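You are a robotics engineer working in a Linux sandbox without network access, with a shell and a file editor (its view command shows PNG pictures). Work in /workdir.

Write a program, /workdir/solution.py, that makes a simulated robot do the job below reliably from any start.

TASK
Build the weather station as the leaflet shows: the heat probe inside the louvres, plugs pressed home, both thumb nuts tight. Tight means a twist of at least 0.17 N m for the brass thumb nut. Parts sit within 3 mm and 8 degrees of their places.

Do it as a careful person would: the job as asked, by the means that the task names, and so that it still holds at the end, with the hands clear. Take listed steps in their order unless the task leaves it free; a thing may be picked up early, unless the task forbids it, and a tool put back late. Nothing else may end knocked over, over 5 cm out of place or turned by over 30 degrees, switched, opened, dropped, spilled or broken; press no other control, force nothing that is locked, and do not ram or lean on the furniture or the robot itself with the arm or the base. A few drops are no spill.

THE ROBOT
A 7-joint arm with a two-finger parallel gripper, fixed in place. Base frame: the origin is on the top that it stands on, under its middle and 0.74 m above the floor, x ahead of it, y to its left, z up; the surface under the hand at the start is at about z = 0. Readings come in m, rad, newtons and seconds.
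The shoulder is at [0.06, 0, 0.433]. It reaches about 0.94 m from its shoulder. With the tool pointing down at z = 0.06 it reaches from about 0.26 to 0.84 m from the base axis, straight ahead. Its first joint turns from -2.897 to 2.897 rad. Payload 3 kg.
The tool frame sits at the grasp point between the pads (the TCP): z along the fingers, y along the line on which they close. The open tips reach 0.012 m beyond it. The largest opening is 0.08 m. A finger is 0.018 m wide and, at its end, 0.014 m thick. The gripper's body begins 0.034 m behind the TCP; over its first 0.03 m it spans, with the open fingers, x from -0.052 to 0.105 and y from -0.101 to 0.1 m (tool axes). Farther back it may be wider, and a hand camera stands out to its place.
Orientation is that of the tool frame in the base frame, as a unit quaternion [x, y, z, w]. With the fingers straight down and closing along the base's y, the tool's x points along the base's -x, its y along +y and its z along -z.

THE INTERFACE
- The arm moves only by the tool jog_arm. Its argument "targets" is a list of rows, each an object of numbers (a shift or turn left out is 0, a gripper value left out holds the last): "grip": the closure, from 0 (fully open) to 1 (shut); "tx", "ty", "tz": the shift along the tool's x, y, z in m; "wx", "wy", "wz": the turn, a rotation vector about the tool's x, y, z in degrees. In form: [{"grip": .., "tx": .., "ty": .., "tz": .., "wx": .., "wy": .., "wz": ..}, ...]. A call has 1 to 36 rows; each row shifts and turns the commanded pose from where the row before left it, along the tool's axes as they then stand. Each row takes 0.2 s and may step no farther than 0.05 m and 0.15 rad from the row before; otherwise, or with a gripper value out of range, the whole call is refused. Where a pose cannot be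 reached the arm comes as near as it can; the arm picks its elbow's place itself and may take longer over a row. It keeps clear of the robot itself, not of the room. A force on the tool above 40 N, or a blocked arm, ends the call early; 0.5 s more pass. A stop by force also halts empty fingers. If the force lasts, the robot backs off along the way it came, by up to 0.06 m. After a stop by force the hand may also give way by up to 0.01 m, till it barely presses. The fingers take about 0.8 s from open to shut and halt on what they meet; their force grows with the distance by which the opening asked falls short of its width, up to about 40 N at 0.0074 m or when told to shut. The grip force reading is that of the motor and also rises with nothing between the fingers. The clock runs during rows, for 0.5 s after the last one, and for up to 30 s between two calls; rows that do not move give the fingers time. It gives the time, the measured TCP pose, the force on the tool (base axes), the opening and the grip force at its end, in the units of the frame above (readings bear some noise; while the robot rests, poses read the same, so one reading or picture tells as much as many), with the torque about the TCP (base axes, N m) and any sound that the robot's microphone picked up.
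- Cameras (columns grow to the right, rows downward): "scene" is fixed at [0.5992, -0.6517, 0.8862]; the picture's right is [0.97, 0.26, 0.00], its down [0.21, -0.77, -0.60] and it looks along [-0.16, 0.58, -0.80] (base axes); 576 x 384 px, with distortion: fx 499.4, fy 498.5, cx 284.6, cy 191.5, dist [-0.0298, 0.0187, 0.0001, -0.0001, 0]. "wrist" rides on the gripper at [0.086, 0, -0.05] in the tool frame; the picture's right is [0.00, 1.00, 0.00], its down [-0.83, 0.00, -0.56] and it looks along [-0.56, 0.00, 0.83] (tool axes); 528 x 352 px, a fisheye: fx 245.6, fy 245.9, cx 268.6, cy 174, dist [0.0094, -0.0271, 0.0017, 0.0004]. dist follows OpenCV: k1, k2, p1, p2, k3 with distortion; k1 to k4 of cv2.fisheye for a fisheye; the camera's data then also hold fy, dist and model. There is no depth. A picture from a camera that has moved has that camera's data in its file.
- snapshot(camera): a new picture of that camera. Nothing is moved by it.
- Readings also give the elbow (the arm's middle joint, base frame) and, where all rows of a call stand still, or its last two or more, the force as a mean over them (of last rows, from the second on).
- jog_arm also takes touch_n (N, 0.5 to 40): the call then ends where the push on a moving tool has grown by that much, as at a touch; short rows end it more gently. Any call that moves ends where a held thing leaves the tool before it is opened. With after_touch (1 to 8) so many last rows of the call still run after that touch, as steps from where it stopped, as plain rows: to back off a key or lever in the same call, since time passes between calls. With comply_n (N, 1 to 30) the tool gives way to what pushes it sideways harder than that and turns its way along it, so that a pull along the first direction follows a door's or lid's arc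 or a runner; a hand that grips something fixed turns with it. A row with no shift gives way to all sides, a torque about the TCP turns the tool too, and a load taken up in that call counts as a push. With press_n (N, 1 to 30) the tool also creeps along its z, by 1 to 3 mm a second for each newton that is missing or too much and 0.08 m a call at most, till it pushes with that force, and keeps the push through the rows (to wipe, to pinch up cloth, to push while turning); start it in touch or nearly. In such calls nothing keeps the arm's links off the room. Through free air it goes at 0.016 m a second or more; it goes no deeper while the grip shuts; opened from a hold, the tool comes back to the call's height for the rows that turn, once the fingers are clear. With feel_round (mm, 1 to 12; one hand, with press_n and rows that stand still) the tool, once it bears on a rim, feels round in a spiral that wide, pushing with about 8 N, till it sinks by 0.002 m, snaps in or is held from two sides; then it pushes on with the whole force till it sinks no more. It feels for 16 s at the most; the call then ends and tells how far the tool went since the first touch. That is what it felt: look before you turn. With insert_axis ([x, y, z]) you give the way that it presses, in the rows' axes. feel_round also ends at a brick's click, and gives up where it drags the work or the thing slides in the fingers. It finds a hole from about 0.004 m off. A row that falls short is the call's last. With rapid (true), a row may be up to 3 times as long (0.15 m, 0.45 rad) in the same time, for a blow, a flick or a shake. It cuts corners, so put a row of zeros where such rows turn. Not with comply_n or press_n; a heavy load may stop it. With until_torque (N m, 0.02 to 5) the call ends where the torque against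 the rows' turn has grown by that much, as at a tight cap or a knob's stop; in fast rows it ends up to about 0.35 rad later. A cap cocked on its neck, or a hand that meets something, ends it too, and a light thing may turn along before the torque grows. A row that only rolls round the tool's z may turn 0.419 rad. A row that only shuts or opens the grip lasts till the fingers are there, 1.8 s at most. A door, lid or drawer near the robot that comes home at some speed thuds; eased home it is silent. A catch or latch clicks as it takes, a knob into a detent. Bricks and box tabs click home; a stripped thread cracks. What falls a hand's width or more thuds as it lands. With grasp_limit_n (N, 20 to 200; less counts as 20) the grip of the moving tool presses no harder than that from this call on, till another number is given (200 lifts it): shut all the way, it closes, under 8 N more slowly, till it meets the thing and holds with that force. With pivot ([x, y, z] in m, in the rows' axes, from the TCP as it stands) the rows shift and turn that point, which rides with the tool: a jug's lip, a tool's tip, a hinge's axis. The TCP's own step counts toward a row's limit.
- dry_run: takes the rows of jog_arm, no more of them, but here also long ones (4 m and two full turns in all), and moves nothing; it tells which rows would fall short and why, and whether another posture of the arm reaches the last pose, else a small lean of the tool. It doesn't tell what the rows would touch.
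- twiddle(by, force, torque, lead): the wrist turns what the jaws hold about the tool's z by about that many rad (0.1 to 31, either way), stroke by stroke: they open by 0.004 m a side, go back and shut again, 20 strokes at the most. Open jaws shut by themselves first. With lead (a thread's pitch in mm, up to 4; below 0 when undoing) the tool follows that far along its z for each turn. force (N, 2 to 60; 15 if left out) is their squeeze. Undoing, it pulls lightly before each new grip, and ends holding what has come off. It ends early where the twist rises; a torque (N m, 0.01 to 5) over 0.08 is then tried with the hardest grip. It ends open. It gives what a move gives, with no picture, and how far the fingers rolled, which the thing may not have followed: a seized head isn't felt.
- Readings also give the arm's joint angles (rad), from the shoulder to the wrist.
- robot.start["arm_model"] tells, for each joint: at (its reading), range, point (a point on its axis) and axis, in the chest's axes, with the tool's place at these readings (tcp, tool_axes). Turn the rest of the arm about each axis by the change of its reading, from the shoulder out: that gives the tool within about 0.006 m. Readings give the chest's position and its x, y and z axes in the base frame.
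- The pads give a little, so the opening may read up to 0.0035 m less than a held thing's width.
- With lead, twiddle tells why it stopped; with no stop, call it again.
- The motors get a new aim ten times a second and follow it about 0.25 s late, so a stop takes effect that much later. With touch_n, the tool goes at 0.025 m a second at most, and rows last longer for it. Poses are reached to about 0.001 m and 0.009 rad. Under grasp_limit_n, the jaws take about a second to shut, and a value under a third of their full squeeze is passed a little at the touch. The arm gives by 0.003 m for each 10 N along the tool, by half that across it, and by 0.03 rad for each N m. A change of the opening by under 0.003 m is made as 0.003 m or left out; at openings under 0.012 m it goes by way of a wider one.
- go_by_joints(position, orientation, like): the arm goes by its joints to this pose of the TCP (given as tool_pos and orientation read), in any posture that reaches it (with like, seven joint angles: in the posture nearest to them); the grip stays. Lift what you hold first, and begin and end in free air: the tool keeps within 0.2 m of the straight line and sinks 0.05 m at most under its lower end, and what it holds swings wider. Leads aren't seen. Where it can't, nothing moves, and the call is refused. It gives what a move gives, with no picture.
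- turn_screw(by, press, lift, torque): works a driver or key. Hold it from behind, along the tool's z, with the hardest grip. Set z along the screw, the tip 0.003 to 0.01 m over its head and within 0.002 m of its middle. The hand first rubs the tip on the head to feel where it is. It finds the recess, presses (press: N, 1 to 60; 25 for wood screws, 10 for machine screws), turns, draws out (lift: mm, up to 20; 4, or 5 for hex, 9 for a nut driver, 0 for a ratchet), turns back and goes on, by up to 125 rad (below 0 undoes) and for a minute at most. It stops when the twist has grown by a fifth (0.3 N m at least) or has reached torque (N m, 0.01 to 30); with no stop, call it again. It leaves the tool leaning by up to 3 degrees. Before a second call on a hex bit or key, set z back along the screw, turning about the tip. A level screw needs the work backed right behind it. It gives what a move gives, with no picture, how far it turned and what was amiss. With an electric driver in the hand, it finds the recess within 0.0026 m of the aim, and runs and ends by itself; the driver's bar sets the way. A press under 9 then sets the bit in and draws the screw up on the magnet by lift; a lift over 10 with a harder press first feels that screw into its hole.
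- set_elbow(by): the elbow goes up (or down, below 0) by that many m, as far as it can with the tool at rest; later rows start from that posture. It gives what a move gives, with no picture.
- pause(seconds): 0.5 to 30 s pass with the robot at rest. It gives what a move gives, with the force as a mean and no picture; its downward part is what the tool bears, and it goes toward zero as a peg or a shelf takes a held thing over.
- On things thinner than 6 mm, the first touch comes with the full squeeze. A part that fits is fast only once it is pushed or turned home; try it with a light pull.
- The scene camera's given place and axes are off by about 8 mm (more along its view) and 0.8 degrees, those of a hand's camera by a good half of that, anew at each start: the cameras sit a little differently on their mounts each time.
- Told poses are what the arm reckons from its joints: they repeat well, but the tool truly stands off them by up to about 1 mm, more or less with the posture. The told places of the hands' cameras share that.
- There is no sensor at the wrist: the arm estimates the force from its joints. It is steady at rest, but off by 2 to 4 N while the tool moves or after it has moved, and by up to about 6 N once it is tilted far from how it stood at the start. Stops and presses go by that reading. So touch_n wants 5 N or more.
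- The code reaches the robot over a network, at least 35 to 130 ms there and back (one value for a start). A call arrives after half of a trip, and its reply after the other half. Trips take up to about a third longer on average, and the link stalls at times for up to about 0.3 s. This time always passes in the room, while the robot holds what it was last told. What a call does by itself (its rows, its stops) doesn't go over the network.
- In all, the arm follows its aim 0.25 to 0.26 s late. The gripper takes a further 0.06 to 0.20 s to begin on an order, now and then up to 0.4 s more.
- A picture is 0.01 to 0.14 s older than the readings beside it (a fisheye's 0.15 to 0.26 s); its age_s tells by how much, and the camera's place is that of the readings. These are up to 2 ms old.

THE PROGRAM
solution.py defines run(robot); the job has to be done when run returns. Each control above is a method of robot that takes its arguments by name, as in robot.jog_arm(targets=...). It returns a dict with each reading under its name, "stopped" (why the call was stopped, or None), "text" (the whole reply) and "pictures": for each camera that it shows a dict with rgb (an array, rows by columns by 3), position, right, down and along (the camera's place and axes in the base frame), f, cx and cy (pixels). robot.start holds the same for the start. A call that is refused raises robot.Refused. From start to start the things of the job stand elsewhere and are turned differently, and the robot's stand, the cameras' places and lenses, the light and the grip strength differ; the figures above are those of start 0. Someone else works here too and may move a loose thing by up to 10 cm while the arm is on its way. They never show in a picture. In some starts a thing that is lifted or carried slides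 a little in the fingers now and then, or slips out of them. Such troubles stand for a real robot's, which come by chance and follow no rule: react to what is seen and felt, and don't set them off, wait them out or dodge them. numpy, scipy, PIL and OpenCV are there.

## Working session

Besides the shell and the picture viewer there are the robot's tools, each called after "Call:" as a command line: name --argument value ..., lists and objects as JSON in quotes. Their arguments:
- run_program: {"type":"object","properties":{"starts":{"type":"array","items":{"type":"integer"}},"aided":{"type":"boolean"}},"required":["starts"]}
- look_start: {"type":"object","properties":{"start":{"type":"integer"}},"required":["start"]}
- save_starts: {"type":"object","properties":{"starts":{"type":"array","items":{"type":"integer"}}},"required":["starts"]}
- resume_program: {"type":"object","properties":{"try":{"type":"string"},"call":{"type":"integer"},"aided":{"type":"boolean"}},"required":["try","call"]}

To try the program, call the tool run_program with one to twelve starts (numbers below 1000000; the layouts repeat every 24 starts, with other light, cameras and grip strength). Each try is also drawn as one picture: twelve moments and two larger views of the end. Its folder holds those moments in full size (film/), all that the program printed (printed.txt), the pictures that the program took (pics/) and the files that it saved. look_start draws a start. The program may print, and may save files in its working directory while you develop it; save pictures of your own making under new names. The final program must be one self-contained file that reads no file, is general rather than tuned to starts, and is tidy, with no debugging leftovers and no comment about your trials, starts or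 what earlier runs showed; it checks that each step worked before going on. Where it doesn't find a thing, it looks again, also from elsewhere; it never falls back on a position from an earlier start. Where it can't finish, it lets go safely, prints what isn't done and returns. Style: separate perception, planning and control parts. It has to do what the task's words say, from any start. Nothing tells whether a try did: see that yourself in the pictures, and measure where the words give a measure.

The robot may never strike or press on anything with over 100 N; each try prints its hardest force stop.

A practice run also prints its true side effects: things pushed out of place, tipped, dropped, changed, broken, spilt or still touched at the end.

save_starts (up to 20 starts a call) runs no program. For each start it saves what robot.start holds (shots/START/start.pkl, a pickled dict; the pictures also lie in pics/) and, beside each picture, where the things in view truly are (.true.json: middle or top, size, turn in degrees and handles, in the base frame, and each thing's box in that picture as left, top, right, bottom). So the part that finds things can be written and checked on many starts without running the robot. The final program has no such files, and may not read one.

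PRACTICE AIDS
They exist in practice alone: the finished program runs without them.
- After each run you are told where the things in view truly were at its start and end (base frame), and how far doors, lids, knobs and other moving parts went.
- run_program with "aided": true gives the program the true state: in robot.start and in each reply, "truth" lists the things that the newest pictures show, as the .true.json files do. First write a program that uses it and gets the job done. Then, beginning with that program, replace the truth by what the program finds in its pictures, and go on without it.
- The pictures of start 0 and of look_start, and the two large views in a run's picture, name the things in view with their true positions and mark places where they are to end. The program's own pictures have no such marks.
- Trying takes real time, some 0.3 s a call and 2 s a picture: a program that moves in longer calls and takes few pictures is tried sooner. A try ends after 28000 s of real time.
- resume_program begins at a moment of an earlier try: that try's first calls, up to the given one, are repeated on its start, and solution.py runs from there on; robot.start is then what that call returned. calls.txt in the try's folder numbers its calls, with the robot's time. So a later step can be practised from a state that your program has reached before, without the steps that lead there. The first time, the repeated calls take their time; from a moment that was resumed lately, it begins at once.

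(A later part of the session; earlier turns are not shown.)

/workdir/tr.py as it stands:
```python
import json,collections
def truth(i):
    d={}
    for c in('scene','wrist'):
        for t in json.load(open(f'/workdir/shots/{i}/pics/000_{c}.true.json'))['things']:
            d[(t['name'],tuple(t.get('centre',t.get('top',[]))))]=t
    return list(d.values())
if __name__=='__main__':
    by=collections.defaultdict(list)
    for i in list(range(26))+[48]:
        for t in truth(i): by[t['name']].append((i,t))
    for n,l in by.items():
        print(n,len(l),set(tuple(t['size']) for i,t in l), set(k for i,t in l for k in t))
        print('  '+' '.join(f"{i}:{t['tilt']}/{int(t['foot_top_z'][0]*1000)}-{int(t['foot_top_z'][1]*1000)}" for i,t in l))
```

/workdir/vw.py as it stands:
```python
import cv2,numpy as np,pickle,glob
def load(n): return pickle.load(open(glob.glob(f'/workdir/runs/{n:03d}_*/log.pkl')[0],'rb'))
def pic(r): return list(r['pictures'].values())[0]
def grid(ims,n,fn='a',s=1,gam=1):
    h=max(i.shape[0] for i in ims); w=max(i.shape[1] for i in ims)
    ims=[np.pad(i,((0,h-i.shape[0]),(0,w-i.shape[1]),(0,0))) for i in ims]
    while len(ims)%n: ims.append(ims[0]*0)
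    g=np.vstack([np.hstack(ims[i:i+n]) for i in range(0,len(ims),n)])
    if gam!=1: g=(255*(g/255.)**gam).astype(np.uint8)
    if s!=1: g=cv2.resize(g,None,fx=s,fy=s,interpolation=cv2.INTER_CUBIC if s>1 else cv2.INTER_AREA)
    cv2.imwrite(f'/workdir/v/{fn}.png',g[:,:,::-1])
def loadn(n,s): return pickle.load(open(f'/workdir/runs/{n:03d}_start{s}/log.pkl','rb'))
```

```bash
cd /workdir && grep -n "^SEATS" -A32 src/s2_models.py; grep -n "^LOGGER\|^RADIO" -A9 src/s2_models.py; grep -n "def socket" -A16 src/s2_models.py; grep -n "^BASE " -A22 src/s2_models.py
```

```text
289:SEATS = ([Seat(SNIFFER, BASE, (0, -43, 8), 10), Seat(PROBE, BASE, (0, 0, 9), 10), Seat(LOGGER, BASE, (80, -20, 10), 8),
290-          Seat(CELL, BASE, (122, -24, 8), 7, False), Seat(RADIO, LOGGER, (0, 0, 17.1), 6.5)]
291-         + [Seat(LOUVRE, BASE, (0, 0, z), ROD_TIP - z, False) for z in range(20, 95, 15)]
292-         + [Seat(ROOF, BASE, (0, 0, 95), ROD_TIP - 95, False)]
293-         + [Seat(NUT, BASE, (x, 0, 110), ROD_TIP - 110, False) for x in (-ROD_X, ROD_X)]
294-         + [Seat(SOLAR, BASE, (122, 36, 9), 13), Seat(AERIAL, BASE, (76, 40, 9), 11), Seat(CROSS_ARM, ROOF, (0, 0, 16), 13),
295-            Seat(VANE, CROSS_ARM, (46, 0, 46.5), 12, False, 180), Seat(CUP_WHEEL, CROSS_ARM, (-46, 0, 46.5), 12, False)])
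296-
297-# A part that cannot stand by itself may be stood in a holder, to be taken anew from there.
298-PARKINGS = [Seat(kind, HOLDERS, tuple(holder[:3, 3] / MM), 9 if kind.is_round else 11.6, False, heading)
299-            for kind, holders in HOLDERS_FOR.items() for holder in holders for heading in range(0, 360 // kind.symmetry, 90)]
217:LOGGER = Kind("logger board", logger_shape(), 2,
218-              (Pinch((0, 0, 15), 28, (0,)), Pinch((0, 0, 19.5), 28, (0,), 0.3), Pinch((0, 0, 15), 52, (90,)),
219-               Pinch((0, 0, 19.5), 52, (90,), 0.3)))
220-CELL = Kind("cell pack", cell_shape(), 2,
221-            (Pinch((0, 0, 20), 28, (0,)), Pinch((0, 0, 11), 28, (0,), 1), Pinch((0, 0, 11), 44, (90,), 1))
222-            + tuple(Pinch((x, 0, 20.5), 44, (90,), abs(x) / 20) for x in (0, -7, 7)))
223-# The strokes of the print on the cell pack's top, as (x, y).
224-CELL_PRINT = ([(-2.2, -14), (-3.4, -11.5), (-2, -9), (0.3, -11.5), (2.6, -8.7), (4.5, -11.5), (3, -14.3)],
225-              [(4, -6.2), (4.6, -6.2)], [(-3.8, 7.5), (0.5, 9.1), (4.8, 10.7), (0.5, 12.2), (-3.8, 13.8)],
226-              [(-2.5, 1.5), (-3.4, -0.7), (-1.5, -3.3), (2, -3.6), (4.5, -0.8), (2.2, 1.8), (-0.3, -0.8), (1, -3.4)])
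227:RADIO = Kind("radio module", Shape([tapered("brass", (0, 1.3, 14.3), (1.5, 3, 16), (6.5, 3, 16)),
228-                                    box("blue", 18, 26, 6.5, 8.2, radius=1.5), box("steel", 17.2, 18, 8.2, 15.6)]),
229-             2, (Pinch((0, 0, 13), 18, (0,)), Pinch((0, 0, 15.5), 18, (0,), 0.2), Pinch((0, 0, 19), 18, (90,), 0.3),
230-                 Pinch((0, 0, 20.5), 18, (90,), 0.5), Pinch((0, 0, 13.5), 26, (90,), 0.5), Pinch((0, 0, 8), 26, (90,), 1),
231-                 Pinch((0, 0, 10), 18, (0,), 1)))
232-LOUVRE = Kind("screen louvre", screen_shape([], [oblong(42, 22, 15), oblong(42, 22, 4)[::-1]]), 2,
233-              tuple(Pinch((x, 0, 14), 56, (90,), abs(x) / 50) for x in (0, -18, 18, -34, 34))
234-              + tuple(Pinch((x, 0, 8), 56, (90,), 1.5) for x in (0, -34, 34)))
235-ROOF = Kind("screen roof", screen_shape([box("black", 19.6, 19.6, 15, 28.6)], [oblong(7.7, 7.7, 28.6)]), 2,
236-            (Pinch((0, 0, 27), 20, (0, 90), 0.2),) + LOUVRE.pinches)
210:BASE = Kind("base", base_shape())
211-SNIFFER = Kind("smoke sniffer", Shape([plug_pin("steel", 4, 10), turned("orange", (10, 19), (19, 19)),
212-                                       turned("steel", (19, 17), (23, 17), (26.3, 14))]),
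213-               24, (Pinch((0, 0, 17), 19), Pinch((0, 0, 21.5), 19, cost=0.4)))
214-PROBE = Kind("heat probe", Shape([plug_pin("steel", 4, 10), turned("red", (10, 14), (43.5, 14), (45.5, 12.6)),
215-                                  turned("beige", (45.5, 10.6), (60.7, 10), (62.7, 7.6))]),
216-             24, (Pinch((0, 0, 35), 14), Pinch((0, 0, 44), 14, cost=0.4)))
217-LOGGER = Kind("logger board", logger_shape(), 2,
218-              (Pinch((0, 0, 15), 28, (0,)), Pinch((0, 0, 19.5), 28, (0,), 0.3), Pinch((0, 0, 15), 52, (90,)),
219-               Pinch((0, 0, 19.5), 52, (90,), 0.3)))
220-CELL = Kind("cell pack", cell_shape(), 2,
221-            (Pinch((0, 0, 20), 28, (0,)), Pinch((0, 0, 11), 28, (0,), 1), Pinch((0, 0, 11), 44, (90,), 1))
222-            + tuple(Pinch((x, 0, 20.5), 44, (90,), abs(x) / 20) for x in (0, -7, 7)))
223-# The strokes of the print on the cell pack's top, as (x, y).
224-CELL_PRINT = ([(-2.2, -14), (-3.4, -11.5), (-2, -9), (0.3, -11.5), (2.6, -8.7), (4.5, -11.5), (3, -14.3)],
225-              [(4, -6.2), (4.6, -6.2)], [(-3.8, 7.5), (0.5, 9.1), (4.8, 10.7), (0.5, 12.2), (-3.8, 13.8)],
226-              [(-2.5, 1.5), (-3.4, -0.7), (-1.5, -3.3), (2, -3.6), (4.5, -0.8), (2.2, 1.8), (-0.3, -0.8), (1, -3.4)])
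227-RADIO = Kind("radio module", Shape([tapered("brass", (0, 1.3, 14.3), (1.5, 3, 16), (6.5, 3, 16)),
228-                                    box("blue", 18, 26, 6.5, 8.2, radius=1.5), box("steel", 17.2, 18, 8.2, 15.6)]),
229-             2, (Pinch((0, 0, 13), 18, (0,)), Pinch((0, 0, 15.5), 18, (0,), 0.2), Pinch((0, 0, 19), 18, (90,), 0.3),
230-                 Pinch((0, 0, 20.5), 18, (90,), 0.5), Pinch((0, 0, 13.5), 26, (90,), 0.5), Pinch((0, 0, 8), 26, (90,), 1),
231-                 Pinch((0, 0, 10), 18, (0,), 1)))
232-LOUVRE = Kind("screen louvre", screen_shape([], [oblong(42, 22, 15), oblong(42, 22, 4)[::-1]]), 2,
```

```bash
cd /workdir && python lg.py 17 4 -1 9 1100; echo; python lg.py 17 5 -1 9 900; echo;  python lg.py 17 22 -1 9 900
```

```text
 b0.51 calib 11 [-2.5 0.8 -7.5 0.1 0.5 -0.] [-0.7 -2.3 -0.3 -0.1 0.2 0.4]; print [0.41 0.15 0.15 0.48]; find(smoke sniffer 0.71) find(radio module 0.67)
#25 47s == 0 smoke sniffer real 339 cpu 98: plan 156; take(c1.5 w19 l-0 p0) seen0.94/0.61 seen0.96/0.66 h0.39 h0.46 b0.68 h0.49 b0.69 P(0.4,-0.5,1.1) 1.0/4 0.9/6 0.8/9 0.6/12 0.2/14 -0.3/17 ~snap -0.8/18 b0.73 after 0.68 [0.1 -0.2 0.8 -0.3 -0.2 -0.] T d=[0.1 1. -1.] yaw 5.0 tilt 0/0;
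#61 129s == 1 heat probe real 482 cpu 115: plan 508; take(c2.0 w14 l40 p40) seen1.00/0.67 seen1.07/0.72 h0.68 h0.72 b0.68 h0.75 b0.67 P(0.4,-0.5,1.3) 1.2/4 1.0/7 0.8/11 0.9/14 ~snap 0.4/15 b0.64 after 0.64 [0.1 -0. 0.4 0.2 0.4 0.] T d=[-0.4 0.5 -1.5] yaw 0.0 tilt 0/0;
#95 197s == 2 logger board real 613 cpu 133: plan 46; take(c0.7 w52 l10 p10) seen0.88/0.65 seen0.78/0.53 h0.55 h0.46 b0.54 h0.46 b0.55 P(-0.0,0.6,6.8)(-0.0,-1.3,8.5)(0.9,0.8,7.5)(0.2,1.8,7.1) h0.49 b0.65 P(-0.1,0.6,7.0)(-0.1,0.8,2.0) 2.1/3 1.9/6 1.7/8 1.6/11 1.4/14 ~snap 0.9/16 b0.60 after 0.58 [-0.8 -0.2 1.5 -0. -0.8 0.6] T d=[-0.8 -1. -1.] yaw -1.1 tilt 0/0;
#152 281s == 3 cell pack real 753 cpu 141: plan 142; take(c3.0 w28 l0 p0) seen0.96/0.65 print [0.52 0.15 0.15 0.4]; seen0.91/0.64 print [0.48 0.15 0.15 0.34]; h0.53 set down 2.03 1.07 0.00; print [0.53 0.15 0.15 0.49]; search(cell p 1.11) print [0.55 0.15 0.15 0.48]; search(cell p 0.94) !!it lay awkwardly #181
    plan 10; take(c3.0 w44 l40 p40) seen1.20/0.77 print [0.67 0.15 0.15 0.52]; seen1.17/0.68 print [0.67 0.15 0.15 0.47]; h0.73 h0.73 b0.61 h0.65 b0.61 P(0.7,0.2,-0.3) -0.5/6 -0.8/9 -0.2/5 -0.5/9 -0.7/12 -0.9/15 -1.0/18 -1.0/21 -1.1/24 -1.1/28 b0.59 after 0.56 [-0.2 -0.4 -0.1 0.5 2.1 0.9] T d=[0. -0.7 -0.7] yaw -0.0 tilt 0/0;
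#222 402s == 4 radio module real 949 cpu 154: plan 16; take(c2.1 w18 l-18 p20) seen0.68/0.57 seen0.63/0.63 h0.44 h0.62 b0.55 host 0.63 [0.3 -0.1 -0.1 -0. -0.9 0.8]; h0.41 b0.56 host 0.62 [0.2 -0.1 0.1 -0.2 -0.9 0.8]; set down 5.74 1.13 10.00; search(radio  0.67) search(radio  0.65) search(radio  0.71) search(radio  0.63) search(radio  0.12) search(radio  0.44) search(radio  0.30) search(radio  0.30) search(radio  0.31) search(radio  0.45) search(radio  0.47) search(radio  0.27) search(radio  0.27) !!the arm fell short #326
    !!the arm fell short #331
    b[8]0.50 search(radio  0.35) search(radio  0.00) search(radio  0.63) search(radio  0.71) plan 24; take(c2.0 w18 l-18 p20) seen0.87/0.61 seen0.81/0.63 h0.46 set down 43.38 1.95 10.00; search(radio  0.67) search(radio  0.69) !!it could not be put in as it was held #388
    plan 33; take(c2.1 w18 l38 p0) seen0.91/0.73 seen0.81/0.69 h0.66 h0.63 b0.61 host 0.64 [0.1 -0. 0.3 0. -0.1 1.1]; h0.65 b0.61 host 0.64 [-0.1 -0. 0.2 0.2 -0.1 0.9]; P(0.7,-0.6,5.4)(0.5,-0.2,5.4)(0.6,-0.2,5.7)(0.4,-0.1,6.8) h0.61 b0.67 host 0.65 [-0.5 -0.2 0.5 -0.2  ...(1745)
#510 957s == 5 screen louvre real 1771 cpu 217: plan 252; take(c1.9 w56 l-1 p0) seen1.02/0.78 seen0.92/0.81 h0.80 h0.79 b0.50 h0.81 b0.51 P(0.6,0.3,51.8)f b0.63 after 0.62 [-1. -0.1 2.7 -0.5 -1.1 0.] T d=[-0.7 -0.4 0.3] yaw 0.0 tilt 0/0; b0.60 after 0.55 [-1.1 0. 3.5 -0. -1.1 0.2] T d=[-0.9 0.1 0.8] yaw 0.1 tilt 0/0; !!it did not sit right #541
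    plan 204; take(c2.0 w56 l6 p0) seen0.86/0.77 seen0.82/0.85 h0.85 h0.73 b0.54 h0.82 b0.53 P(0.1,-0.3,52.0)f b0.50 after 0.31 [0.5 1.6 -2.2 2.3 -3. 0.9] T d=[-0.3 -0.5 -0.1] yaw -0.1 tilt 0/0; b0.46 after 0.26 [0.5 1.3 -1.6 2.7 -2.4 0.7] T d=[-0.6 -0.1 0.6] yaw -0.1 tilt 0/0; !!it did not sit right #572
    b[8]0.57 plan 192; take(c2.2 w56 l10 p10) seen1.10/0.77 seen0.96/0.82 h0.86 h0.72 b0.49 h0.75 b0.49 P(0.7,0.5,57.5)f b0.45 after 0.31 [-1. 0.1 4. 0.6 -2.8 0.2] T d=[-0.8 0.7 1.2] yaw -0.1 tilt 0/0; b0.43 after 0.29 [-1.1 -0.5 2.8 -0.4 2. -0.1] T d=[-1.1 0.8 1.6] yaw 0.1 tilt 0/0; !!it did not sit right #609
    plan 142; take(c2.9 w56 l10 p10) seen1.02/0.75 seen0.88/0.82 h0.79 h0.73 b0.44 h0.76 b0.44 P(0.7,0.9,57.9)f b0.38 after 0.15 [-0. ...(5076)

 b0.44 calib 11 [-7.4 -5.5 4.2 -0. 0.4 -0.1] [3.8 -3.3 -0. -0. 0.1 0.2]; print [0.32 0.15 0.15 0.28]; find(cup wheel 0.63) find(smoke sniffer 0.61) find(radio module 0.56) find(cup wheel 0.63) find(smoke sniffer 0.61) find(radio module 0.56)
#25 47s == 0 smoke sniffer real 352 cpu 108: plan 74; take(c1.3 w19 l20 p20) seen0.92/0.60 seen0.87/0.54 h0.49 h0.54 b0.63 h0.49 b0.62 P(-0.3,-0.7,1.7) 1.6/1 1.4/3 1.2/6 0.9/9 0.8/12 ~snap 0.1/15 b0.59 after 0.54 [0. 0.1 0.5 -0.4 -0.6 0.] T d=[1.1 0.3 -1.] yaw 3.1 tilt 0/0;
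#61 134s == 1 heat probe real 477 cpu 121: plan 382; take(c2.1 w14 l40 p40) seen1.06/0.66 seen1.14/0.76 h0.65 h0.71 b0.57 h0.71 b0.58 P(-0.5,0.1,1.0) 0.9/4 0.7/7 0.6/10 0.4/13 0.3/17 0.2/20 ~snap -0.1/21 b0.61 after 0.63 [-0.2 0.1 -0.5 0.4 1.3 0.] T d=[0.3 0. -0.9] yaw 1.1 tilt 0/0;
#97 206s == 2 logger board real 614 cpu 142: plan 24; take(c1.5 w28 l20 p20) seen0.88/0.64 seen0.76/0.55 h0.50 h0.53 b0.63 h0.58 b0.63 P(-0.2,-0.5,5.9)(0.1,0.3,7.2)(0.6,-1.1,7.2)(-0.7,-0.6,1.0) 1.0/2 0.8/4 0.7/8 0.6/10 0.5/13 0.3/15 ~snap -0.2/17 b0.56 after 0.60 [0. 0.6 0.8 0.5 -0. -0.] T d=[1.1 0.6 -0.7] yaw 0.1 tilt 0/0;
#145 279s == 3 cell pack real 732 cpu 149: plan 4; take(c3.2 w44 l20 p20) seen1.05/0.76 print [0.7 0.15 0.15 0.5]; seen1.03/0.65 print [0.75 0.15 0.15 0.48]; h0.56 h0.57 b0.60 h0.57 b0.58 P(0.2,0.4,6.4)(-1.3,-0.8,4.6)(0.2,-1.2,6.2)(-1.5,0.5,-0.8) -1.0/1 -1.2/4 -1.3/6 -1.4/9 -0.1/4 -0.3/6 -0.4/8 -0.5/11 -0.5/13 -0.6/15 -0.6/18 -0.7/20 -0.7/22 -0.7/25 -0.7/27 b0.57 after 0.60 [0.1 0.4 -0.8 1.1 -0.2 -0.5] T d=[0.7 -0.3 0.] yaw 0.1 tilt 0/0;
#201 371s == 4 radio module real 933 cpu 160: plan 60; take(c1.2 w18 l10 p10) seen0.80/0.61 seen0.82/0.69 h0.69 h0.60 b0.60 host 0.64 [0. -0. 0.3 0.1 -0.5 -0.1]; h0.68 b0.59 host 0.61 [0. -0. 0.3 0. -0.8 -0.]; P(0.8,-0.2,7.3)(0.8,0.2,5.3)(0.8,0.6,5.6)(-1.3,0.2,6.2) h0.64 b0.55 host 0.57 [-0.3 -0.1 1. 0.1 -2.9 -0.3]; P(-0.4,1.6,5.5)(1.7,2.7,5.6)(0.9,1.8,5.7)(1.6,1.4,5.6) h0.64 b0.60 host 0.57 [-0.6 -0.1 0.8 0. -0.6 -0.4]; P(0.6,3.5,5.7)(-0.5,2.7,5.7)(2.1,0.4,6.6)(2.4,1.6,5.8) h0.64 b0.57 host 0.51 [-0.8 -0.1 1. 0.3 -0. 0.]; P(-1.2,1.7,5.2)(-0.6,-1.5,5.4)(2.0,-1.5,5.2)(3.4,-0.5,6.4) !!it did not go in #291
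    h0.63 b0.58 host 0.66 [0.1 -0.1 0.1 0.1 -0.8 -0.]; h0.59 b0.57 host 0.64 [0.2 -0. -0. 0.4 -0.7 0.]; P(-0.3,-0.5,6.6)(1.0,0.6,4.9)(1.0,0.9,5.7)(0.8,1.1,5.9) h0.59 b0.59 host 0.59 [-0.1 -0.1 0.9 0.1 -3.1 -0.2]; P(2.1,-0.4,4.7)(2.1,-0.8,5.6)(1.9,1.0,5.1)(3.0,1.0,6.0) h0.64 b0.59 host 0. ...(4068)

 b0.48 calib 11 [-4.8 3.5 -1.6 0. 0. -0.] [4.5 4.6 -0.5 -0.1 0.1 0.]; print [0.44 0.15 0.15 0.51]; find(logger board 0.71) find(smoke sniffer 0.70) find(radio module 0.63) find(radio module 0.63)
#25 46s == 0 smoke sniffer real 336 cpu 101: plan 780; take(c1.2 w19 l0 p0) seen0.57/0.66 seen0.67/0.65 h0.52 h0.48 b0.69 h0.55 b0.70 P(0.7,0.8,1.7) 1.5/4 1.3/6 1.2/10 1.0/13 0.9/15 ~snap 0.3/17 b0.73 after 0.65 [-0.2 -0. 1. 0.1 -0.4 -0.] T d=[-1.8 -2. -1.1] yaw -4.0 tilt 0/0;
#60 129s == 1 heat probe real 485 cpu 118: plan 448; take(c2.0 w14 l40 p40) seen1.05/0.68 seen1.04/0.65 h0.62 h0.69 b0.63 h0.70 b0.61 P(0.4,0.7,0.6) 0.5/4 0.3/7 0.2/10 0.0/14 -0.2/18 ~snap -0.6/19 b0.64 after 0.63 [-0. -0. 0.3 -0.7 0.3 -0.] T d=[-0.7 -1.6 -1.4] yaw 0.1 tilt 0/0;
#95 194s == 2 logger board real 608 cpu 136: plan 57; take(c5.4 w52 l17 p50) seen0.86/0.63 seen0.73/0.56 h0.52 set down 8.90 1.78 40.00; search(logger 0.77) search(logger 0.76) !!it lay awkwardly #124
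    plan 12; take(c2.2 w52 l-14 p20) seen0.76/0.68 seen0.66/0.65 h0.57 h0.59 b0.61 h0.58 b0.62 P(-0.3,0.2,2.0) 1.8/4 1.6/7 1.5/11 1.3/14 1.2/17 1.1/20 ~snap 0.6/22 b0.60 after 0.69 [0.4 0. 1.2 0.3 1. -0.1] T d=[-0.4 -0.7 -0.8] yaw -0.0 tilt 0/0;
#160 311s == 3 cell pack real 765 cpu 157: plan 4; take(c3.3 w44 l26 p20) seen1.04/0.71 print [0.66 0.15 0.15 0.48]; seen1.05/0.70 print [0.72 0.15 0.15 0.53]; h0.65 h0.16 b0.56 set down 4.72 1.69 10.00; print [0.47 0.15 0.15 0.53]; search(cell p 1.09) print [0.57 0.15 0.15 0.44]; search(cell p 0.99) !!it could not be put in as it was held #192
    plan 8; take(c2.7 w44 l19 p20) seen1.04/0.70 print [0.61 0.15 0.15 0.42]; seen1.03/0.65 print [0.66 0.15 0.15 0.43]; h0.63 h0.66 b0.58 set down 7.12 1.64 10.00; print [0.47 0.15 0.15 0.54]; search(cell p 1.11) print [0.59 0.15 0.15 0.46]; search(cell p 1.05) !!it could not be put in as it was held #224
    b[8]0.55 plan 8; take(c3.4 w44 l9 p10) seen1.19/0.76 print [0.68 0.15 0.15 0.46]; seen1.13/0.70 print [0.71 0.15 0.15 0.48]; h0.67 h0.62 b0.62 set down 0.87 1.57 10.00; print [0.54 0.15 0.15 0.46]; search(cell p 1.10) print [0.6 0.15 0.15 0. ...(1323)
#309 604s == 4 radio module real 1191 cpu 188: plan 10; take(c2.6 w18 l-11 p10) seen0.79/0.60 !!it lay otherwise than it had seemed #313
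    plan 42; take(c1.8 w18 l19 p20) seen0.90/0.63 seen0.93/0.72 h0.55 h0.69 b0.63 host 0.65 [-0.2 -0.2 1. 0.3 0.8 0.1]; h0.68 b0.63 host 0.64 [-0.2 -0.2 0.9 0.8 0.9 0.3]; P(0.3,0.4,5.7)(-0.5,-1.0,5.5)(-1.4,1.0,6.9)(1.0,-1.7,5.7) h0.67 b0.60 host 0.53 [-0.2 -0.1 0.3 0.5 0.2 0.1]; P(1.4,-0.8,6.8)(-0.1,-2.4,6.7)(-1.6,-1.1,6.6)(1.7,0.3,6.5) h0.67 b0.67 host 0.55 [-0.2 -0.3 0.8 0.6 0.1 0.3]; P(0.5,1.8,7.6)(-1.0,0.1,7.4)(2.2,-2.0,6.6)(0.8,-0.6,6.7) h0.67 b0.65 host 0.52 [-0.1 -0.2 0.6 0.7 0.1 -0.1]; P(0.8,-2.9,6.9)(2.8,-0.5,6.9)(-1.2,-3.0,7.0)(2.0,1.0,6.8) !!it did not go in #402
    b[8]0.56 h0.52 b0.61 host 0.64 [-0.2 0. 0.1 0.1 0.8 -0.1]; h0.54 b0.61 host 0.62 [-0.1 0.1 -0.1 0.5 0.4 0.2]; P(-0.1,0.2,8.9)(0.5,-1.5,9.3)(-1.4,-0.5,9.3)(1.0,-0.1,9.2) h0.54 b0. ...(6297)
```

```bash
cd /workdir && grep -n "def logger_shape" -A14 src/s2_models.py; grep -n "def base_shape" -A22 src/s2_models.py; grep -n "def cell_shape" -A8 src/s2_models.py; grep -n "def plug_pin" -A6 src/s2_models.py; cat dv.py; cat devtail.py | head -120
```

```text
158:def logger_shape():
159-    chips = [box("black", 11.8, 9.4, 16.6, 18, (0, y)) for y in (-17.4, 17.4)]
160-    return Shape([tapered("brass", (0, 1.7, 21.7), (1.8, 4, 24), (8, 4, 24)), box("black", 26, 50, 8, 15),
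161-                  box("green", 28, 52, 15, 16.6, radius=2), box("black", 8.8, 21.7, 16.6, 23.3)] + chips,
162-                 [oblong(2.9, 16, 23.3)])
163-
164-
165-def vane_shape():
166-    shaft = shift(0, 0, 12.5) @ ALONG_X
167-    return Shape([turned("yellow", (0, 16), (29.4, 16), (32, 12)),
168-                  turned("yellow", (-18, 3.1), (16, 3.1), corners=8, pose=shaft),
169-                  turned("steel", (16, 9.2), (23, 9.2), (31.6, 0.5), corners=12, pose=shaft),
170-                  Solid("yellow", [oblong(23, 1.5, -40), oblong(5, 1.5, -18)], shaft)],
171-                 [circle(4.6, 0, corners=12)[::-1]])
172-
129:def base_shape():
130-    solids = [box("slate", 209.7, 109.6, 0, 8, (42, 0), 8), box("black", 15.7, 15.7, 8, 18.7),
131-              box("white", 14.4, 14.4, 8, 18, (0, -43)), box("white", 14.4, 36.4, 8, 18, (80, -20)),
132-              box("brass", 14, 14, 8, 20, (76, 40)), box("black", 17.6, 17.6, 8, 21.9, (122, 36))]
133-    for side in (-1, 1):
134-        solids += [box("black", 2.5, 51, 8, 14.7, (122 + side * 16.2, -24)),
135-                   box("black", 35, 2.5, 8, 14.7, (122, -24 + side * 24.2)),
136-                   box("slate", 15.7, 27.7, 8, 19.6, (side * ROD_X, 0)),
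137-                   turned("steel", (19.6, 5.6), (ROD_TIP - 3.3, 5.6), (ROD_TIP, 2.8), at=(side * ROD_X, 0), corners=12)]
138-    rims = [circle(3.4, 18.7, corners=12), circle(3.4, 18, (0, -43), 12), circle(4.2, 20, (76, 40), 12),
139-            oblong(7.7, 7.7, 21.9, (122, 36)), oblong(3.6, 23.7, 18, (80, -20))]
140-    return Shape(solids, rims, 2.5 * MM)
141-
142-
143-def screen_shape(solids, rims):
144-    """A louvre plate with its feet and rod holes, and with these further solids and rims."""
145-    plate = [box("white", 100, 56, 4, 12, radius=6), box("white", 90, 46, 12, 15, radius=5)]
146-    feet = [box("white", 14, 28, 0, 4, (x, 0)) for x in (-ROD_X, ROD_X)]
147-    holes = [circle(6.2, z, (x, 0), 12)[::way] for x in (-ROD_X, ROD_X) for z, way in ((15, 1), (0, -1))]
148-    return Shape(plate + feet + solids, holes + rims, 2 * MM)
149-
150-
151-def cell_shape():
151:def cell_shape():
152-    levels = [(2.2 * (1 - np.cos(angle)), 2.2 * (1 - np.sin(angle))) for angle in np.linspace(0.15, np.pi / 2, 4)]
153-    levels += [(22 - z, inset) for z, inset in levels[::-1]]
154-    return Shape([Solid("purple", [oblong(28 - 2 * inset, 44 - 2 * inset, z, radius=2.2 - inset)
155-                                   for z, inset in levels])])
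156-
157-
158-def logger_shape():
159-    chips = [box("black", 11.8, 9.4, 16.6, 18, (0, y)) for y in (-17.4, 17.4)]
121:def plug_pin(paint, diameter, length):
122-    return turned(paint, (0, diameter - 2.4), (3.8, diameter), (length, diameter), corners=12)
123-
124-
125-def square_peg():
126-    return tapered("black", (0, 5.8, 5.8), (2.1, 8, 8), (13, 8, 8))
127-
import os; os.environ['OPENBLAS_NUM_THREADS']='1'
import glob,time,pickle,sys
for f in sorted(glob.glob('/workdir/src/s[0-9]*.py')): exec(compile(open(f).read(),f,'exec'))
from vw import load,loadn,pic,grid
import tr
np.set_printoptions(suppress=True,linewidth=170,precision=3)
NAMES={'purple cell pack':CELL,'screen louvre':LOUVRE,'screen roof':ROOF,'cup wheel':CUP_WHEEL,'wind vane':VANE,'heat probe':PROBE,'smoke sniffer':SNIFFER,'logger board':LOGGER,'radio module':RADIO,'brass thumb nut':NUT,'cross arm':CROSS_ARM,'stub aerial':AERIAL,'solar panel':SOLAR}
def toolof(r):
    T=shift(r['tool_pos']); T[:3,:3]=Rotation.from_quat(r['orientation']).as_matrix(); return T
def tframe(T):
    hp=[t for t in T if t['name']=='heat probe'][0]
    return shift(hp['centre'][0],hp['centre'][1],0)@turn(Z*hp['yaw']*DEG)
def alltruth(L):
    d={}
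    for r in L:
        for t in r.get('truth',[]): d[(t['name'],tuple(t.get('centre',[])))]=t
    return list(d.values())
def tthing(t):
    k=NAMES[t['name']]; P=turn(Z*t['yaw']*DEG); return Thing(k,placed(P,t['centre']-apply(P,k.shape.centre)))
def overlay(p,things,others=(),size=360,pad=12,whole=False,gam=0.7):
    if whole: s=size; M=np.array([[s,0,(s-1)/2],[0,s,(s-1)/2]],float); sz=tuple(np.int32(p.camera.size*s))
    else:
        al=np.clip(np.vstack([p.pixels(apply(t.pose,t.shape.corners)) for t in things[:1]]),0,p.camera.size)
        c=(al.min(0)+al.max(0))/2; s=-size/((al.max(0)-al.min(0)).max()+2*pad); M=np.array([[s,0,size/2-s*c[0]],[0,s,size/2-s*c[1]]]); sz=(size,size)
    im=cv2.warpAffine(p.rgb,M,sz,flags=cv2.INTER_CUBIC); im=(255*(im/255.)**gam).astype(np.uint8)
    for i,t in enumerate(things):
        uv=p.pixels(apply(t.pose,Sight(t,p,[o for o in list(things)+list(others) if o is not t]).marks[0]))
        for q in uv*s+M[:,2]: cv2.circle(im,(int(q[0]*8),int(q[1]*8)),5,(0,255,255) if i==0 or whole else (255,0,255),-1,cv2.LINE_AA,3)
    return im
def label(im,t,y=12): cv2.putText(im,t,(2,y),0,0.42,(255,0,0),1,cv2.LINE_AA); return im
def survey10(s):
    L=loadn(10,s); cam=Camera(pic(L[0]),toolof(L[0]['last'])); c=pickle.load(open('/workdir/cal10.pkl','rb'))[s]
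    cam.mount,cam.gains=c[:2]; P=[Picture(cam,pic(r),0.08) for r in L]; T=alltruth(L); F=tframe(T)
    mat=Thing(MAT,F@shift(-0.15,0.115,0))
    for p in P: p.mat=mat
    return P,mat,Thing(BASE,c[3][0][1]),T
def ortho(P,T,ra,rb,z,s=2,st=20,a=X,b=Y,n=Z,power=6):
    u,v=np.meshgrid(np.arange(*ra,1/s),np.arange(*rb,1/s)); W=apply(T,(u[...,None]*a+v[...,None]*b+z*n)*MM); acc=0; ws=1e-9
    for p in P:
        q=p.pixels(W); w=(sample(p.usable,q)*(0.25/norm(W-p.pose[:3,3]))**power)[...,None]; acc=acc+w*sample(p.rgb,q,cv2.INTER_CUBIC); ws=ws+w
    im=(255*(acc/ws/255.)**0.7).astype(np.uint8); g=im.copy()
    for x in range(ra[0],ra[1],st): cv2.line(g,(int((x-ra[0])*s),0),(int((x-ra[0])*s),3000),(255,0,0))
    for x in range(rb[0],rb[1],st): cv2.line(g,(0,int((x-rb[0])*s)),(3000,int((x-rb[0])*s)),(255,0,0))
    im=cv2.addWeighted(im,.8,g,.2,0)
    for x in range(ra[0],ra[1],st): cv2.putText(im,str(x),(int((x-ra[0])*s),12),0,0.36,(255,255,0))
    for x in range(rb[0],rb[1],st): cv2.putText(im,str(x),(0,int((x-rb[0])*s)),0,0.36,(255,255,0))
    return im

def against(t,T):
    c=[u for u in T if NAMES.get(u['name']) is t.kind]
    if not c: return 'no truth'
    u=min(c,key=lambda u:norm(t.centre-u['centre'])); z=apply(t.pose,t.shape.corners)[:,2]
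    return f"d={((t.centre-u['centre'])*1000).round(1)} yaw {wrap(heading_of(t.pose)/DEG-u['yaw'],360/t.kind.symmetry):.1f} tilt {tilt_of(t.pose)/DEG:.1f}/{u['tilt']} foot {(z.min()-u['foot_top_z'][0])*1000:.1f}"
ORDER=[ROOF]+[LOUVRE]*5+[CELL,LOGGER,SOLAR,PROBE,VANE,NUT,NUT,CROSS_ARM,CUP_WHEEL,AERIAL,SNIFFER,RADIO]

OPT={}
exec(compile(open('/workdir/devtail.py').read(),'devtail.py','exec'))
class Run:
    def __init__(s,n,st):
        s.dir=glob.glob(f'/workdir/runs/{n:03d}_*start{st}')[0]; R=pickle.load(open(s.dir+'/rec.pkl','rb')); s.start,s.calls,s.marks=R['start'],R['calls'],R['marks']
        s.cam=Camera(s.start['pictures']['wrist'],toolof(s.start)); s.states=[m for m in s.marks if m[0]=='state']; s.shows=[m for m in s.marks if m[0]=='show']; s.mat=None
        s.shots=[i+1 for i,c in enumerate(s.calls) if c[0]=='snapshot']
        if s.states: S=s.states[0][2]; s.cam.mount,s.cam.gains,s.cam.told_mount,s.mat=S['mount'],S['gains'],S['told'],unpk(S['mat'])
    def rgb(s,n): return cv2.imread(sorted([f for f in glob.glob(s.dir+'/pics/*.png') if '/000_' not in f],key=lambda f:int(f.split('/')[-1].split('_')[0]))[-len(s.shots):][s.shots.index(n)])[:,:,::-1].copy()
    def reading(s,n): return next((c[2] for c in s.calls[:n][::-1] if 'tool_pos' in c[2]),s.start)
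    def pic(s,n): return Picture(s.cam,dict(s.calls[n-1][2]['pictures']['wrist'],rgb=s.rgb(n),n=n),s.reading(n)['finger_gap'],s.mat)
    def truth(s,n): return s.calls[n-1][2].get('truth',[])
    def state(s,n): return [m for m in s.states if m[1]<=n][-1][2]
    def shown(s,m):
        P=[]
        for n,tool,gap,load in m[4]:
            p=s.pic(n)
            if np.allclose(tool,np.eye(4)): p=p.in_hand()
            p.load=[unpk(l) for l in load]; P.append(p)
        return unpk(m[3]),P,[unpk(o) for o in m[5]],unpk(m[6])
    def sheet(s,a,b,cols=3,sc=0.7): grid([label(s.rgb(n),str(n)) for n in s.shots if a<=n<=b],cols,s=sc,gam=0.8)


# ---- development tail ----
import pickle, time, traceback, base64, os, re
np.set_printoptions(suppress=True, linewidth=200, precision=2)
NAMES={'purple cell pack':CELL,'screen louvre':LOUVRE,'screen roof':ROOF,'cup wheel':CUP_WHEEL,'wind vane':VANE,'heat probe':PROBE,'smoke sniffer':SNIFFER,'logger board':LOGGER,'radio module':RADIO,'brass thumb nut':NUT,'cross arm':CROSS_ARM,'stub aerial':AERIAL,'solar panel':SOLAR}
KINDS={k.name:k for k in list(NAMES.values())+[BASE,HOLDERS,MAT]}
class Rec:
    def __init__(s,robot): s.r=robot; s.start=robot.start; s.Refused=robot.Refused; s.calls=[]; s.truth=robot.start.get('truth',[]); s.t=robot.start['time_s']; s.marks=[]; s.t0=time.time()
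    def __getattr__(s,name):
        def call(**kw):
            try: r=getattr(s.r,name)(**kw)
            except s.Refused as e: s.calls.append((name,kw,{'refused':str(e)})); raise
            k=dict(r); k['pictures']={c:{a:b for a,b in p.items() if a!='rgb'} for c,p in r.get('pictures',{}).items()}
            s.calls.append((name,kw,k)); s.t=r.get('time_s',s.t)
            for p in r.get('pictures',{}).values(): p['n']=len(s.calls)
            if r.get('pictures') and 'truth' in r: s.truth=r['truth']
            snd=[l for l in r.get('text','').split('\n') if re.search('sound|heard|microph',l,re.I)]
            if snd: log('   ~',snd)
            return r
        return call
REC=None
def log(*a):
    a=[f'{x:.2f}' if isinstance(x,(float,np.floating)) else str(x) for x in a]
    line=(f'{len(REC.calls)} {REC.t:.0f}s ' if REC else '')+re.sub(r' +',' ',' '.join(a)).replace('[ ','[').replace(' ]',']')
    if REC and getattr(REC.r,'offline',0) is not True: open('log.txt','a').write(line+'\n')
    else: print(line)
def mmdeg(a,b,axes=None):
    c=a.shape.centre if isinstance(a,Thing) else 0*X
    pa=getattr(a,'pose',a); pb=b.twin_near(pa) if isinstance(b,Thing) else b
    st=step_between(pa,pb,c)
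    if axes is not None: st=np.kron(np.eye(2),axes[:3,:3].T@pa[:3,:3])@st
    return (st/doubt(1,1).diagonal()).round(1)
def vs_truth(t):
    c=[u for u in (REC.truth if REC else []) if NAMES.get(u['name']) is t.kind]
    if not c: return ''
    u=min(c,key=lambda u:norm(t.centre-u['centre'])); z=apply(t.pose,t.shape.corners)[:,2]
    return f"T d={((t.centre-u['centre'])*1000).round(1)} yaw {wrap(heading_of(t.pose)/DEG-u['yaw'],360/max(t.kind.symmetry,2*(t.kind is VANE))):.1f} tilt {tilt_of(t.pose)/DEG:.0f}/{u['tilt']}"
def describe(b):
    g=b.tool
    return f'cost {b.cost:.2f} w {b.grasp.width*1000:.0f} open {b.opening*1000:.0f} lean {np.arcsin(g[2,0])/DEG:.0f} pitch {np.arctan2(b.grasp.tool[2,0],-b.grasp.tool[2,2])/DEG:.0f} at {(apply(b.grasp.tool,Z*PAD_MIDDLE)/MM).round()}'
def extra(r):
    return [l.split('; the commanded')[0][:160] for l in r['text'].split('\n') if l.strip() and not re.match(r'(stops so far|time_s|tool_pos|orientation|ft_force|moment|finger_gap|gripper_force|joint angles|elbow|chest|mean force|joints allow)',l)]
def pk(t): return t and (t.kind.name,t.pose.copy())
def unpk(t): return t and Thing(KINDS[t[0]],t[1].copy())
def show(tag,thing,pictures,others,also=None):
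    if REC: REC.marks.append(('show',len(REC.calls),tag,pk(thing),[(p.data.get('n',0),p.tool,p.gap,[pk(l) for l in p.load]) for p in pictures],[pk(o) for o in others],pk(also)))
def state_of(job):
    b,c=job.bench,job.arm.camera
    return dict(mat=pk(b.mat),base=pk(b.base),loose=[pk(t) for t in b.loose],built={SEATS.index(s):t.copy() for s,t in b.built.items()},mount=c.mount,gains=c.gains,told=c.told_mount)
def checkpoint(job,seat):
    log('=====',SEATS.index(seat),seat.kind.name,f'real {time.time()-REC.t0:.0f} cpu {time.process_time():.0f}'); REC.marks.append(('state',len(REC.calls),state_of(job)))
    if SEATS.index(seat)>=OPT.get('stop',99): raise KeyboardInterrupt
def restore(job,st=None):
    st=st or (OPT.get('state') and pickle.loads(base64.b64decode(OPT['state'])))
    if not st: return False
    job.scout.bench=b=Bench(unpk(st['mat'])); b.loose=[unpk(t) for t in st['loose']]; b.built={SEATS[i]:t for i,t in st['built'].items()}; b.base=unpk(st['base'])
    c=job.arm.camera; job.done=list(b.built); c.mount,c.gains,c.told_mount=st['mount'],st['gains'],st['told']; return True
plain_run=run
def run(robot):
    global REC
    REC=Rec(robot)
    if 'wrist' not in robot.start.get('pictures',{}) or 'tool_pos' not in robot.start:
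        REC.start={**robot.start,**REC.jog_arm(targets=[{}]),**REC.snapshot(camera='wrist'),'arm_model':robot.start.get('arm_model',OPT.get('arm_model'))}
    try: plain_run(REC)
    except KeyboardInterrupt: pass
    except Exception: log(traceback.format_exc()); print(traceback.format_exc()[-400:])
    finally:
        log('END',f'real {time.time()-REC.t0:.0f} cpu {time.process_time():.0f}')
        if getattr(robot,'offline',0) is not True: pickle.dump(dict(start=REC.start,calls=REC.calls,marks=REC.marks),open('rec.pkl','wb'))
```

```bash
cd /workdir && grep -n "feel_round" -B12 -A14 bak/src_015/s5_control.py | head -70; grep -n "feel" -B14 -A22 bak/src_015/s6_job.py | head -90
```

```text
(no output)
```

```bash
cd /workdir && cat > t30.py <<'EOF'
import pickle,glob,re
for f in sorted(glob.glob('runs/0*/rec.pkl')):
    try: R=pickle.load(open(f,'rb'))
    except Exception as e: continue
    if not isinstance(R,dict): continue
    for i,c in enumerate(R['calls']):
        if 'feel_round' in c[1]:
            t=c[2].get('text','')
            L=[l[:230] for l in t.split('\n') if l.strip() and not re.match(r'(stops so far|time_s|tool_pos|orientation|ft_force|moment|finger_gap|gripper_force|joint angles|elbow|chest|mean force|joints allow)',l)]
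            p=R['calls'][i-1][2]
            print(f[5:17],i,{k:v for k,v in c[1].items() if k!='targets' and k!='insert_axis'},len(c[1]['targets']),round(c[2]['time_s']-p['time_s'],1),[round((a-b)*1000,1) for a,b in zip(c[2]['tool_pos'],p['tool_pos'])],c[2]['ft_force'],L)
EOF
python t30.py
```

```text
012_start0/r 96 {'press_n': 15, 'feel_round': 4} 8 5.4 [-1.7, -0.7, -10.0] [3.3, 0.7, -0.8] ['the tool went since the first touch: [-0.0016, -0.001, -0.0098]', 'heard: snap', 'stopped in row 8: it sank and bears again, or is held from two sides; the commanded pose is now the measured one']
012_start1/r 52 {'press_n': 15, 'feel_round': 4} 8 4.7 [1.3, 1.2, -8.9] [0.5, -1.2, 0.5] ['the tool went since the first touch: [0.0019, 0.001, -0.009]', 'heard: snap', 'stopped in row 8: it sank and bears again, or is held from two sides; the commanded pose is now the measured one']
012_start1/r 90 {'press_n': 15, 'feel_round': 4} 8 3.5 [2.0, -0.6, -9.1] [1.8, 0.3, 4.6] ['the tool went since the first touch: [0.0014, -0.0006, -0.0086]', 'stopped in row 8: it sank and bears again, or is held from two sides; the commanded pose is now the measured one']
012_start1/r 144 {'press_n': 15, 'feel_round': 4} 8 17.6 [-4.6, 1.5, -7.0] [-1.0, -0.8, 6.4] ['the tool went since the first touch: [-0.0044, 0.0015, 0.0001]']
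012_start2/r 53 {'press_n': 15, 'feel_round': 4} 8 4.5 [1.1, 1.1, -8.9] [-1.6, 1.2, 1.9] ['the tool went since the first touch: [0.0012, 0.0016, -0.0089]', 'heard: snap', 'stopped in row 8: it sank and bears again, or is held from two sides; the commanded pose is now the measured one']
012_start2/r 94 {'press_n': 15, 'feel_round': 4} 8 4.4 [1.0, -0.2, -9.2] [-1.8, 0.2, 5.5] ['the tool went since the first touch: [0.0014, -0.0003, -0.0087]', 'stopped in row 8: it sank and bears again, or is held from two sides; the commanded pose is now the measured one']
012_start4/r 85 {'press_n': 15, 'feel_round': 4} 8 4.6 [-0.2, -1.9, -9.7] [-0.1, 1.5, 1.8] ['the tool went since the first touch: [-0.0006, -0.0016, -0.0096]', 'heard: snap', 'stopped in row 8: it sank and bears again, or is held from two sides; the commanded pose is now the measured one']
012_start4/r 409 {'press_n': 15, 'feel_round': 4} 8 4.3 [-0.7, -0.9, -11.5] [0.9, 1.3, 2.8] ['the tool went since the first touch: [-0.0006, -0.0014, -0.0117]', 'stopped in row 8: it sank and bears again, or is held from two sides; the commanded pose is now the measured one']
012_start5/r 54 {'press_n': 15, 'feel_round': 4} 8 8.5 [-1.3, -0.7, -8.2] [-2.9, 1.1, -0.1] ['the tool went since the first touch: [-0.0005, -0.0005, -0.0009]', 'heard: snap', 'stopped in row 8: it sank and bears again, or is held from two sides; the commanded pose is now the measured one']
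012_start7/r 54 {'press_n': 15, 'feel_round': 4} 8 4.1 [0.6, 2.4, -9.7] [-2.1, 1.6, 2.6] ['the tool went since the first touch: [0.0005, 0.0025, -0.0092]', 'heard: snap', 'stopped in row 8: it sank and bears again, or is held from two sides; the commanded pose is now the measured one']
015_start2/r 72 {'press_n': 15, 'feel_round': 4} 8 9.5 [-0.7, -4.4, -7.8] [0.7, 0.1, 2.1] ['the tool went since the first touch: [-0.0005, -0.0046, -0.0078]', 'stopped in row 8: it sank and bears again, or is held from two sides; the commanded pose is now the measured one']
015_start2/r 238 {'press_n': 15, 'feel_round': 4} 8 3.2 [-1.1, 0.3, -6.7] [1.0, 0.1, 0.6] ['the tool went since the first touch: [-0.0015, 0.0003, -0.0067]', 'stopped in row 8: it sank and bears again, or is held from two sides; the commanded pose is now the measured one']
015_start2/r 857 {'press_n': 15, 'feel_round': 4} 8 6.1 [-3.2, 3.5, -11.9] [-0.9, -1.7, 3.6] ['the tool went since the first touch: [-0.003, 0.0035, -0.0117]', 'stopped in row 8: it sank and bears again, or is held from two sides; the commanded pose is now the measured one']
015_start7/r 789 {'press_n': 15, 'feel_round': 4} 8 9.6 [5.5, 1.8, -46.3] [0.5, -0.6, 0.1] ['the tool went since the first touch: [0.0054, 0.0016, -0.0464]', 'stopped in row 8: it sank and bears again, or is held from two sides; the commanded pose is now the measured one']
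015_start7/r 856 {'press_n': 15, 'feel_round': 4} 8 6.4 [0.8, -1.2, -0.4] [1.1, 3.0, 7.4] ['the tool went since the first touch: [0.0007, -0.0015, -0.0002]', 'stopped in row 8: it sank and bears again, or is held from two sides; the commanded pose is now the measured one']
015_start7/r 870 {'press_n': 15, 'feel_round': 4} 8 10.7 [3.1, -2.8, -2.0] [-0.3, 1.4, 3.8] ['the tool went since the first touch: [0.003, -0.003, -0.002]', 'stopped in row 8: it sank and bears again, or is held from two sides; the commanded pose is now the measured one']
015_start7/r 928 {'press_n': 15, 'feel_round': 4} 8 4.0 [3.0, -1.4, -11.8] [-0.2, 1.1, 2.9] ['the tool went since the first touch: [0.0028, -0.0015, -0.0117]', 'stopped in row 8: it sank and bears again, or is held from two sides; the commanded pose is now the measured one']
015_start7/r 987 {'press_n': 15, 'feel_round': 4} 8 7.3 [3.1, -2.2, -12.2] [-0.3, 0.4, 2.0] ['the tool went since the first touch: [0.0032, -0.0023, -0.0119]', 'stopped in row 8: it sank and bears again, or is held from two sides; the commanded pose is now the measured one']
```

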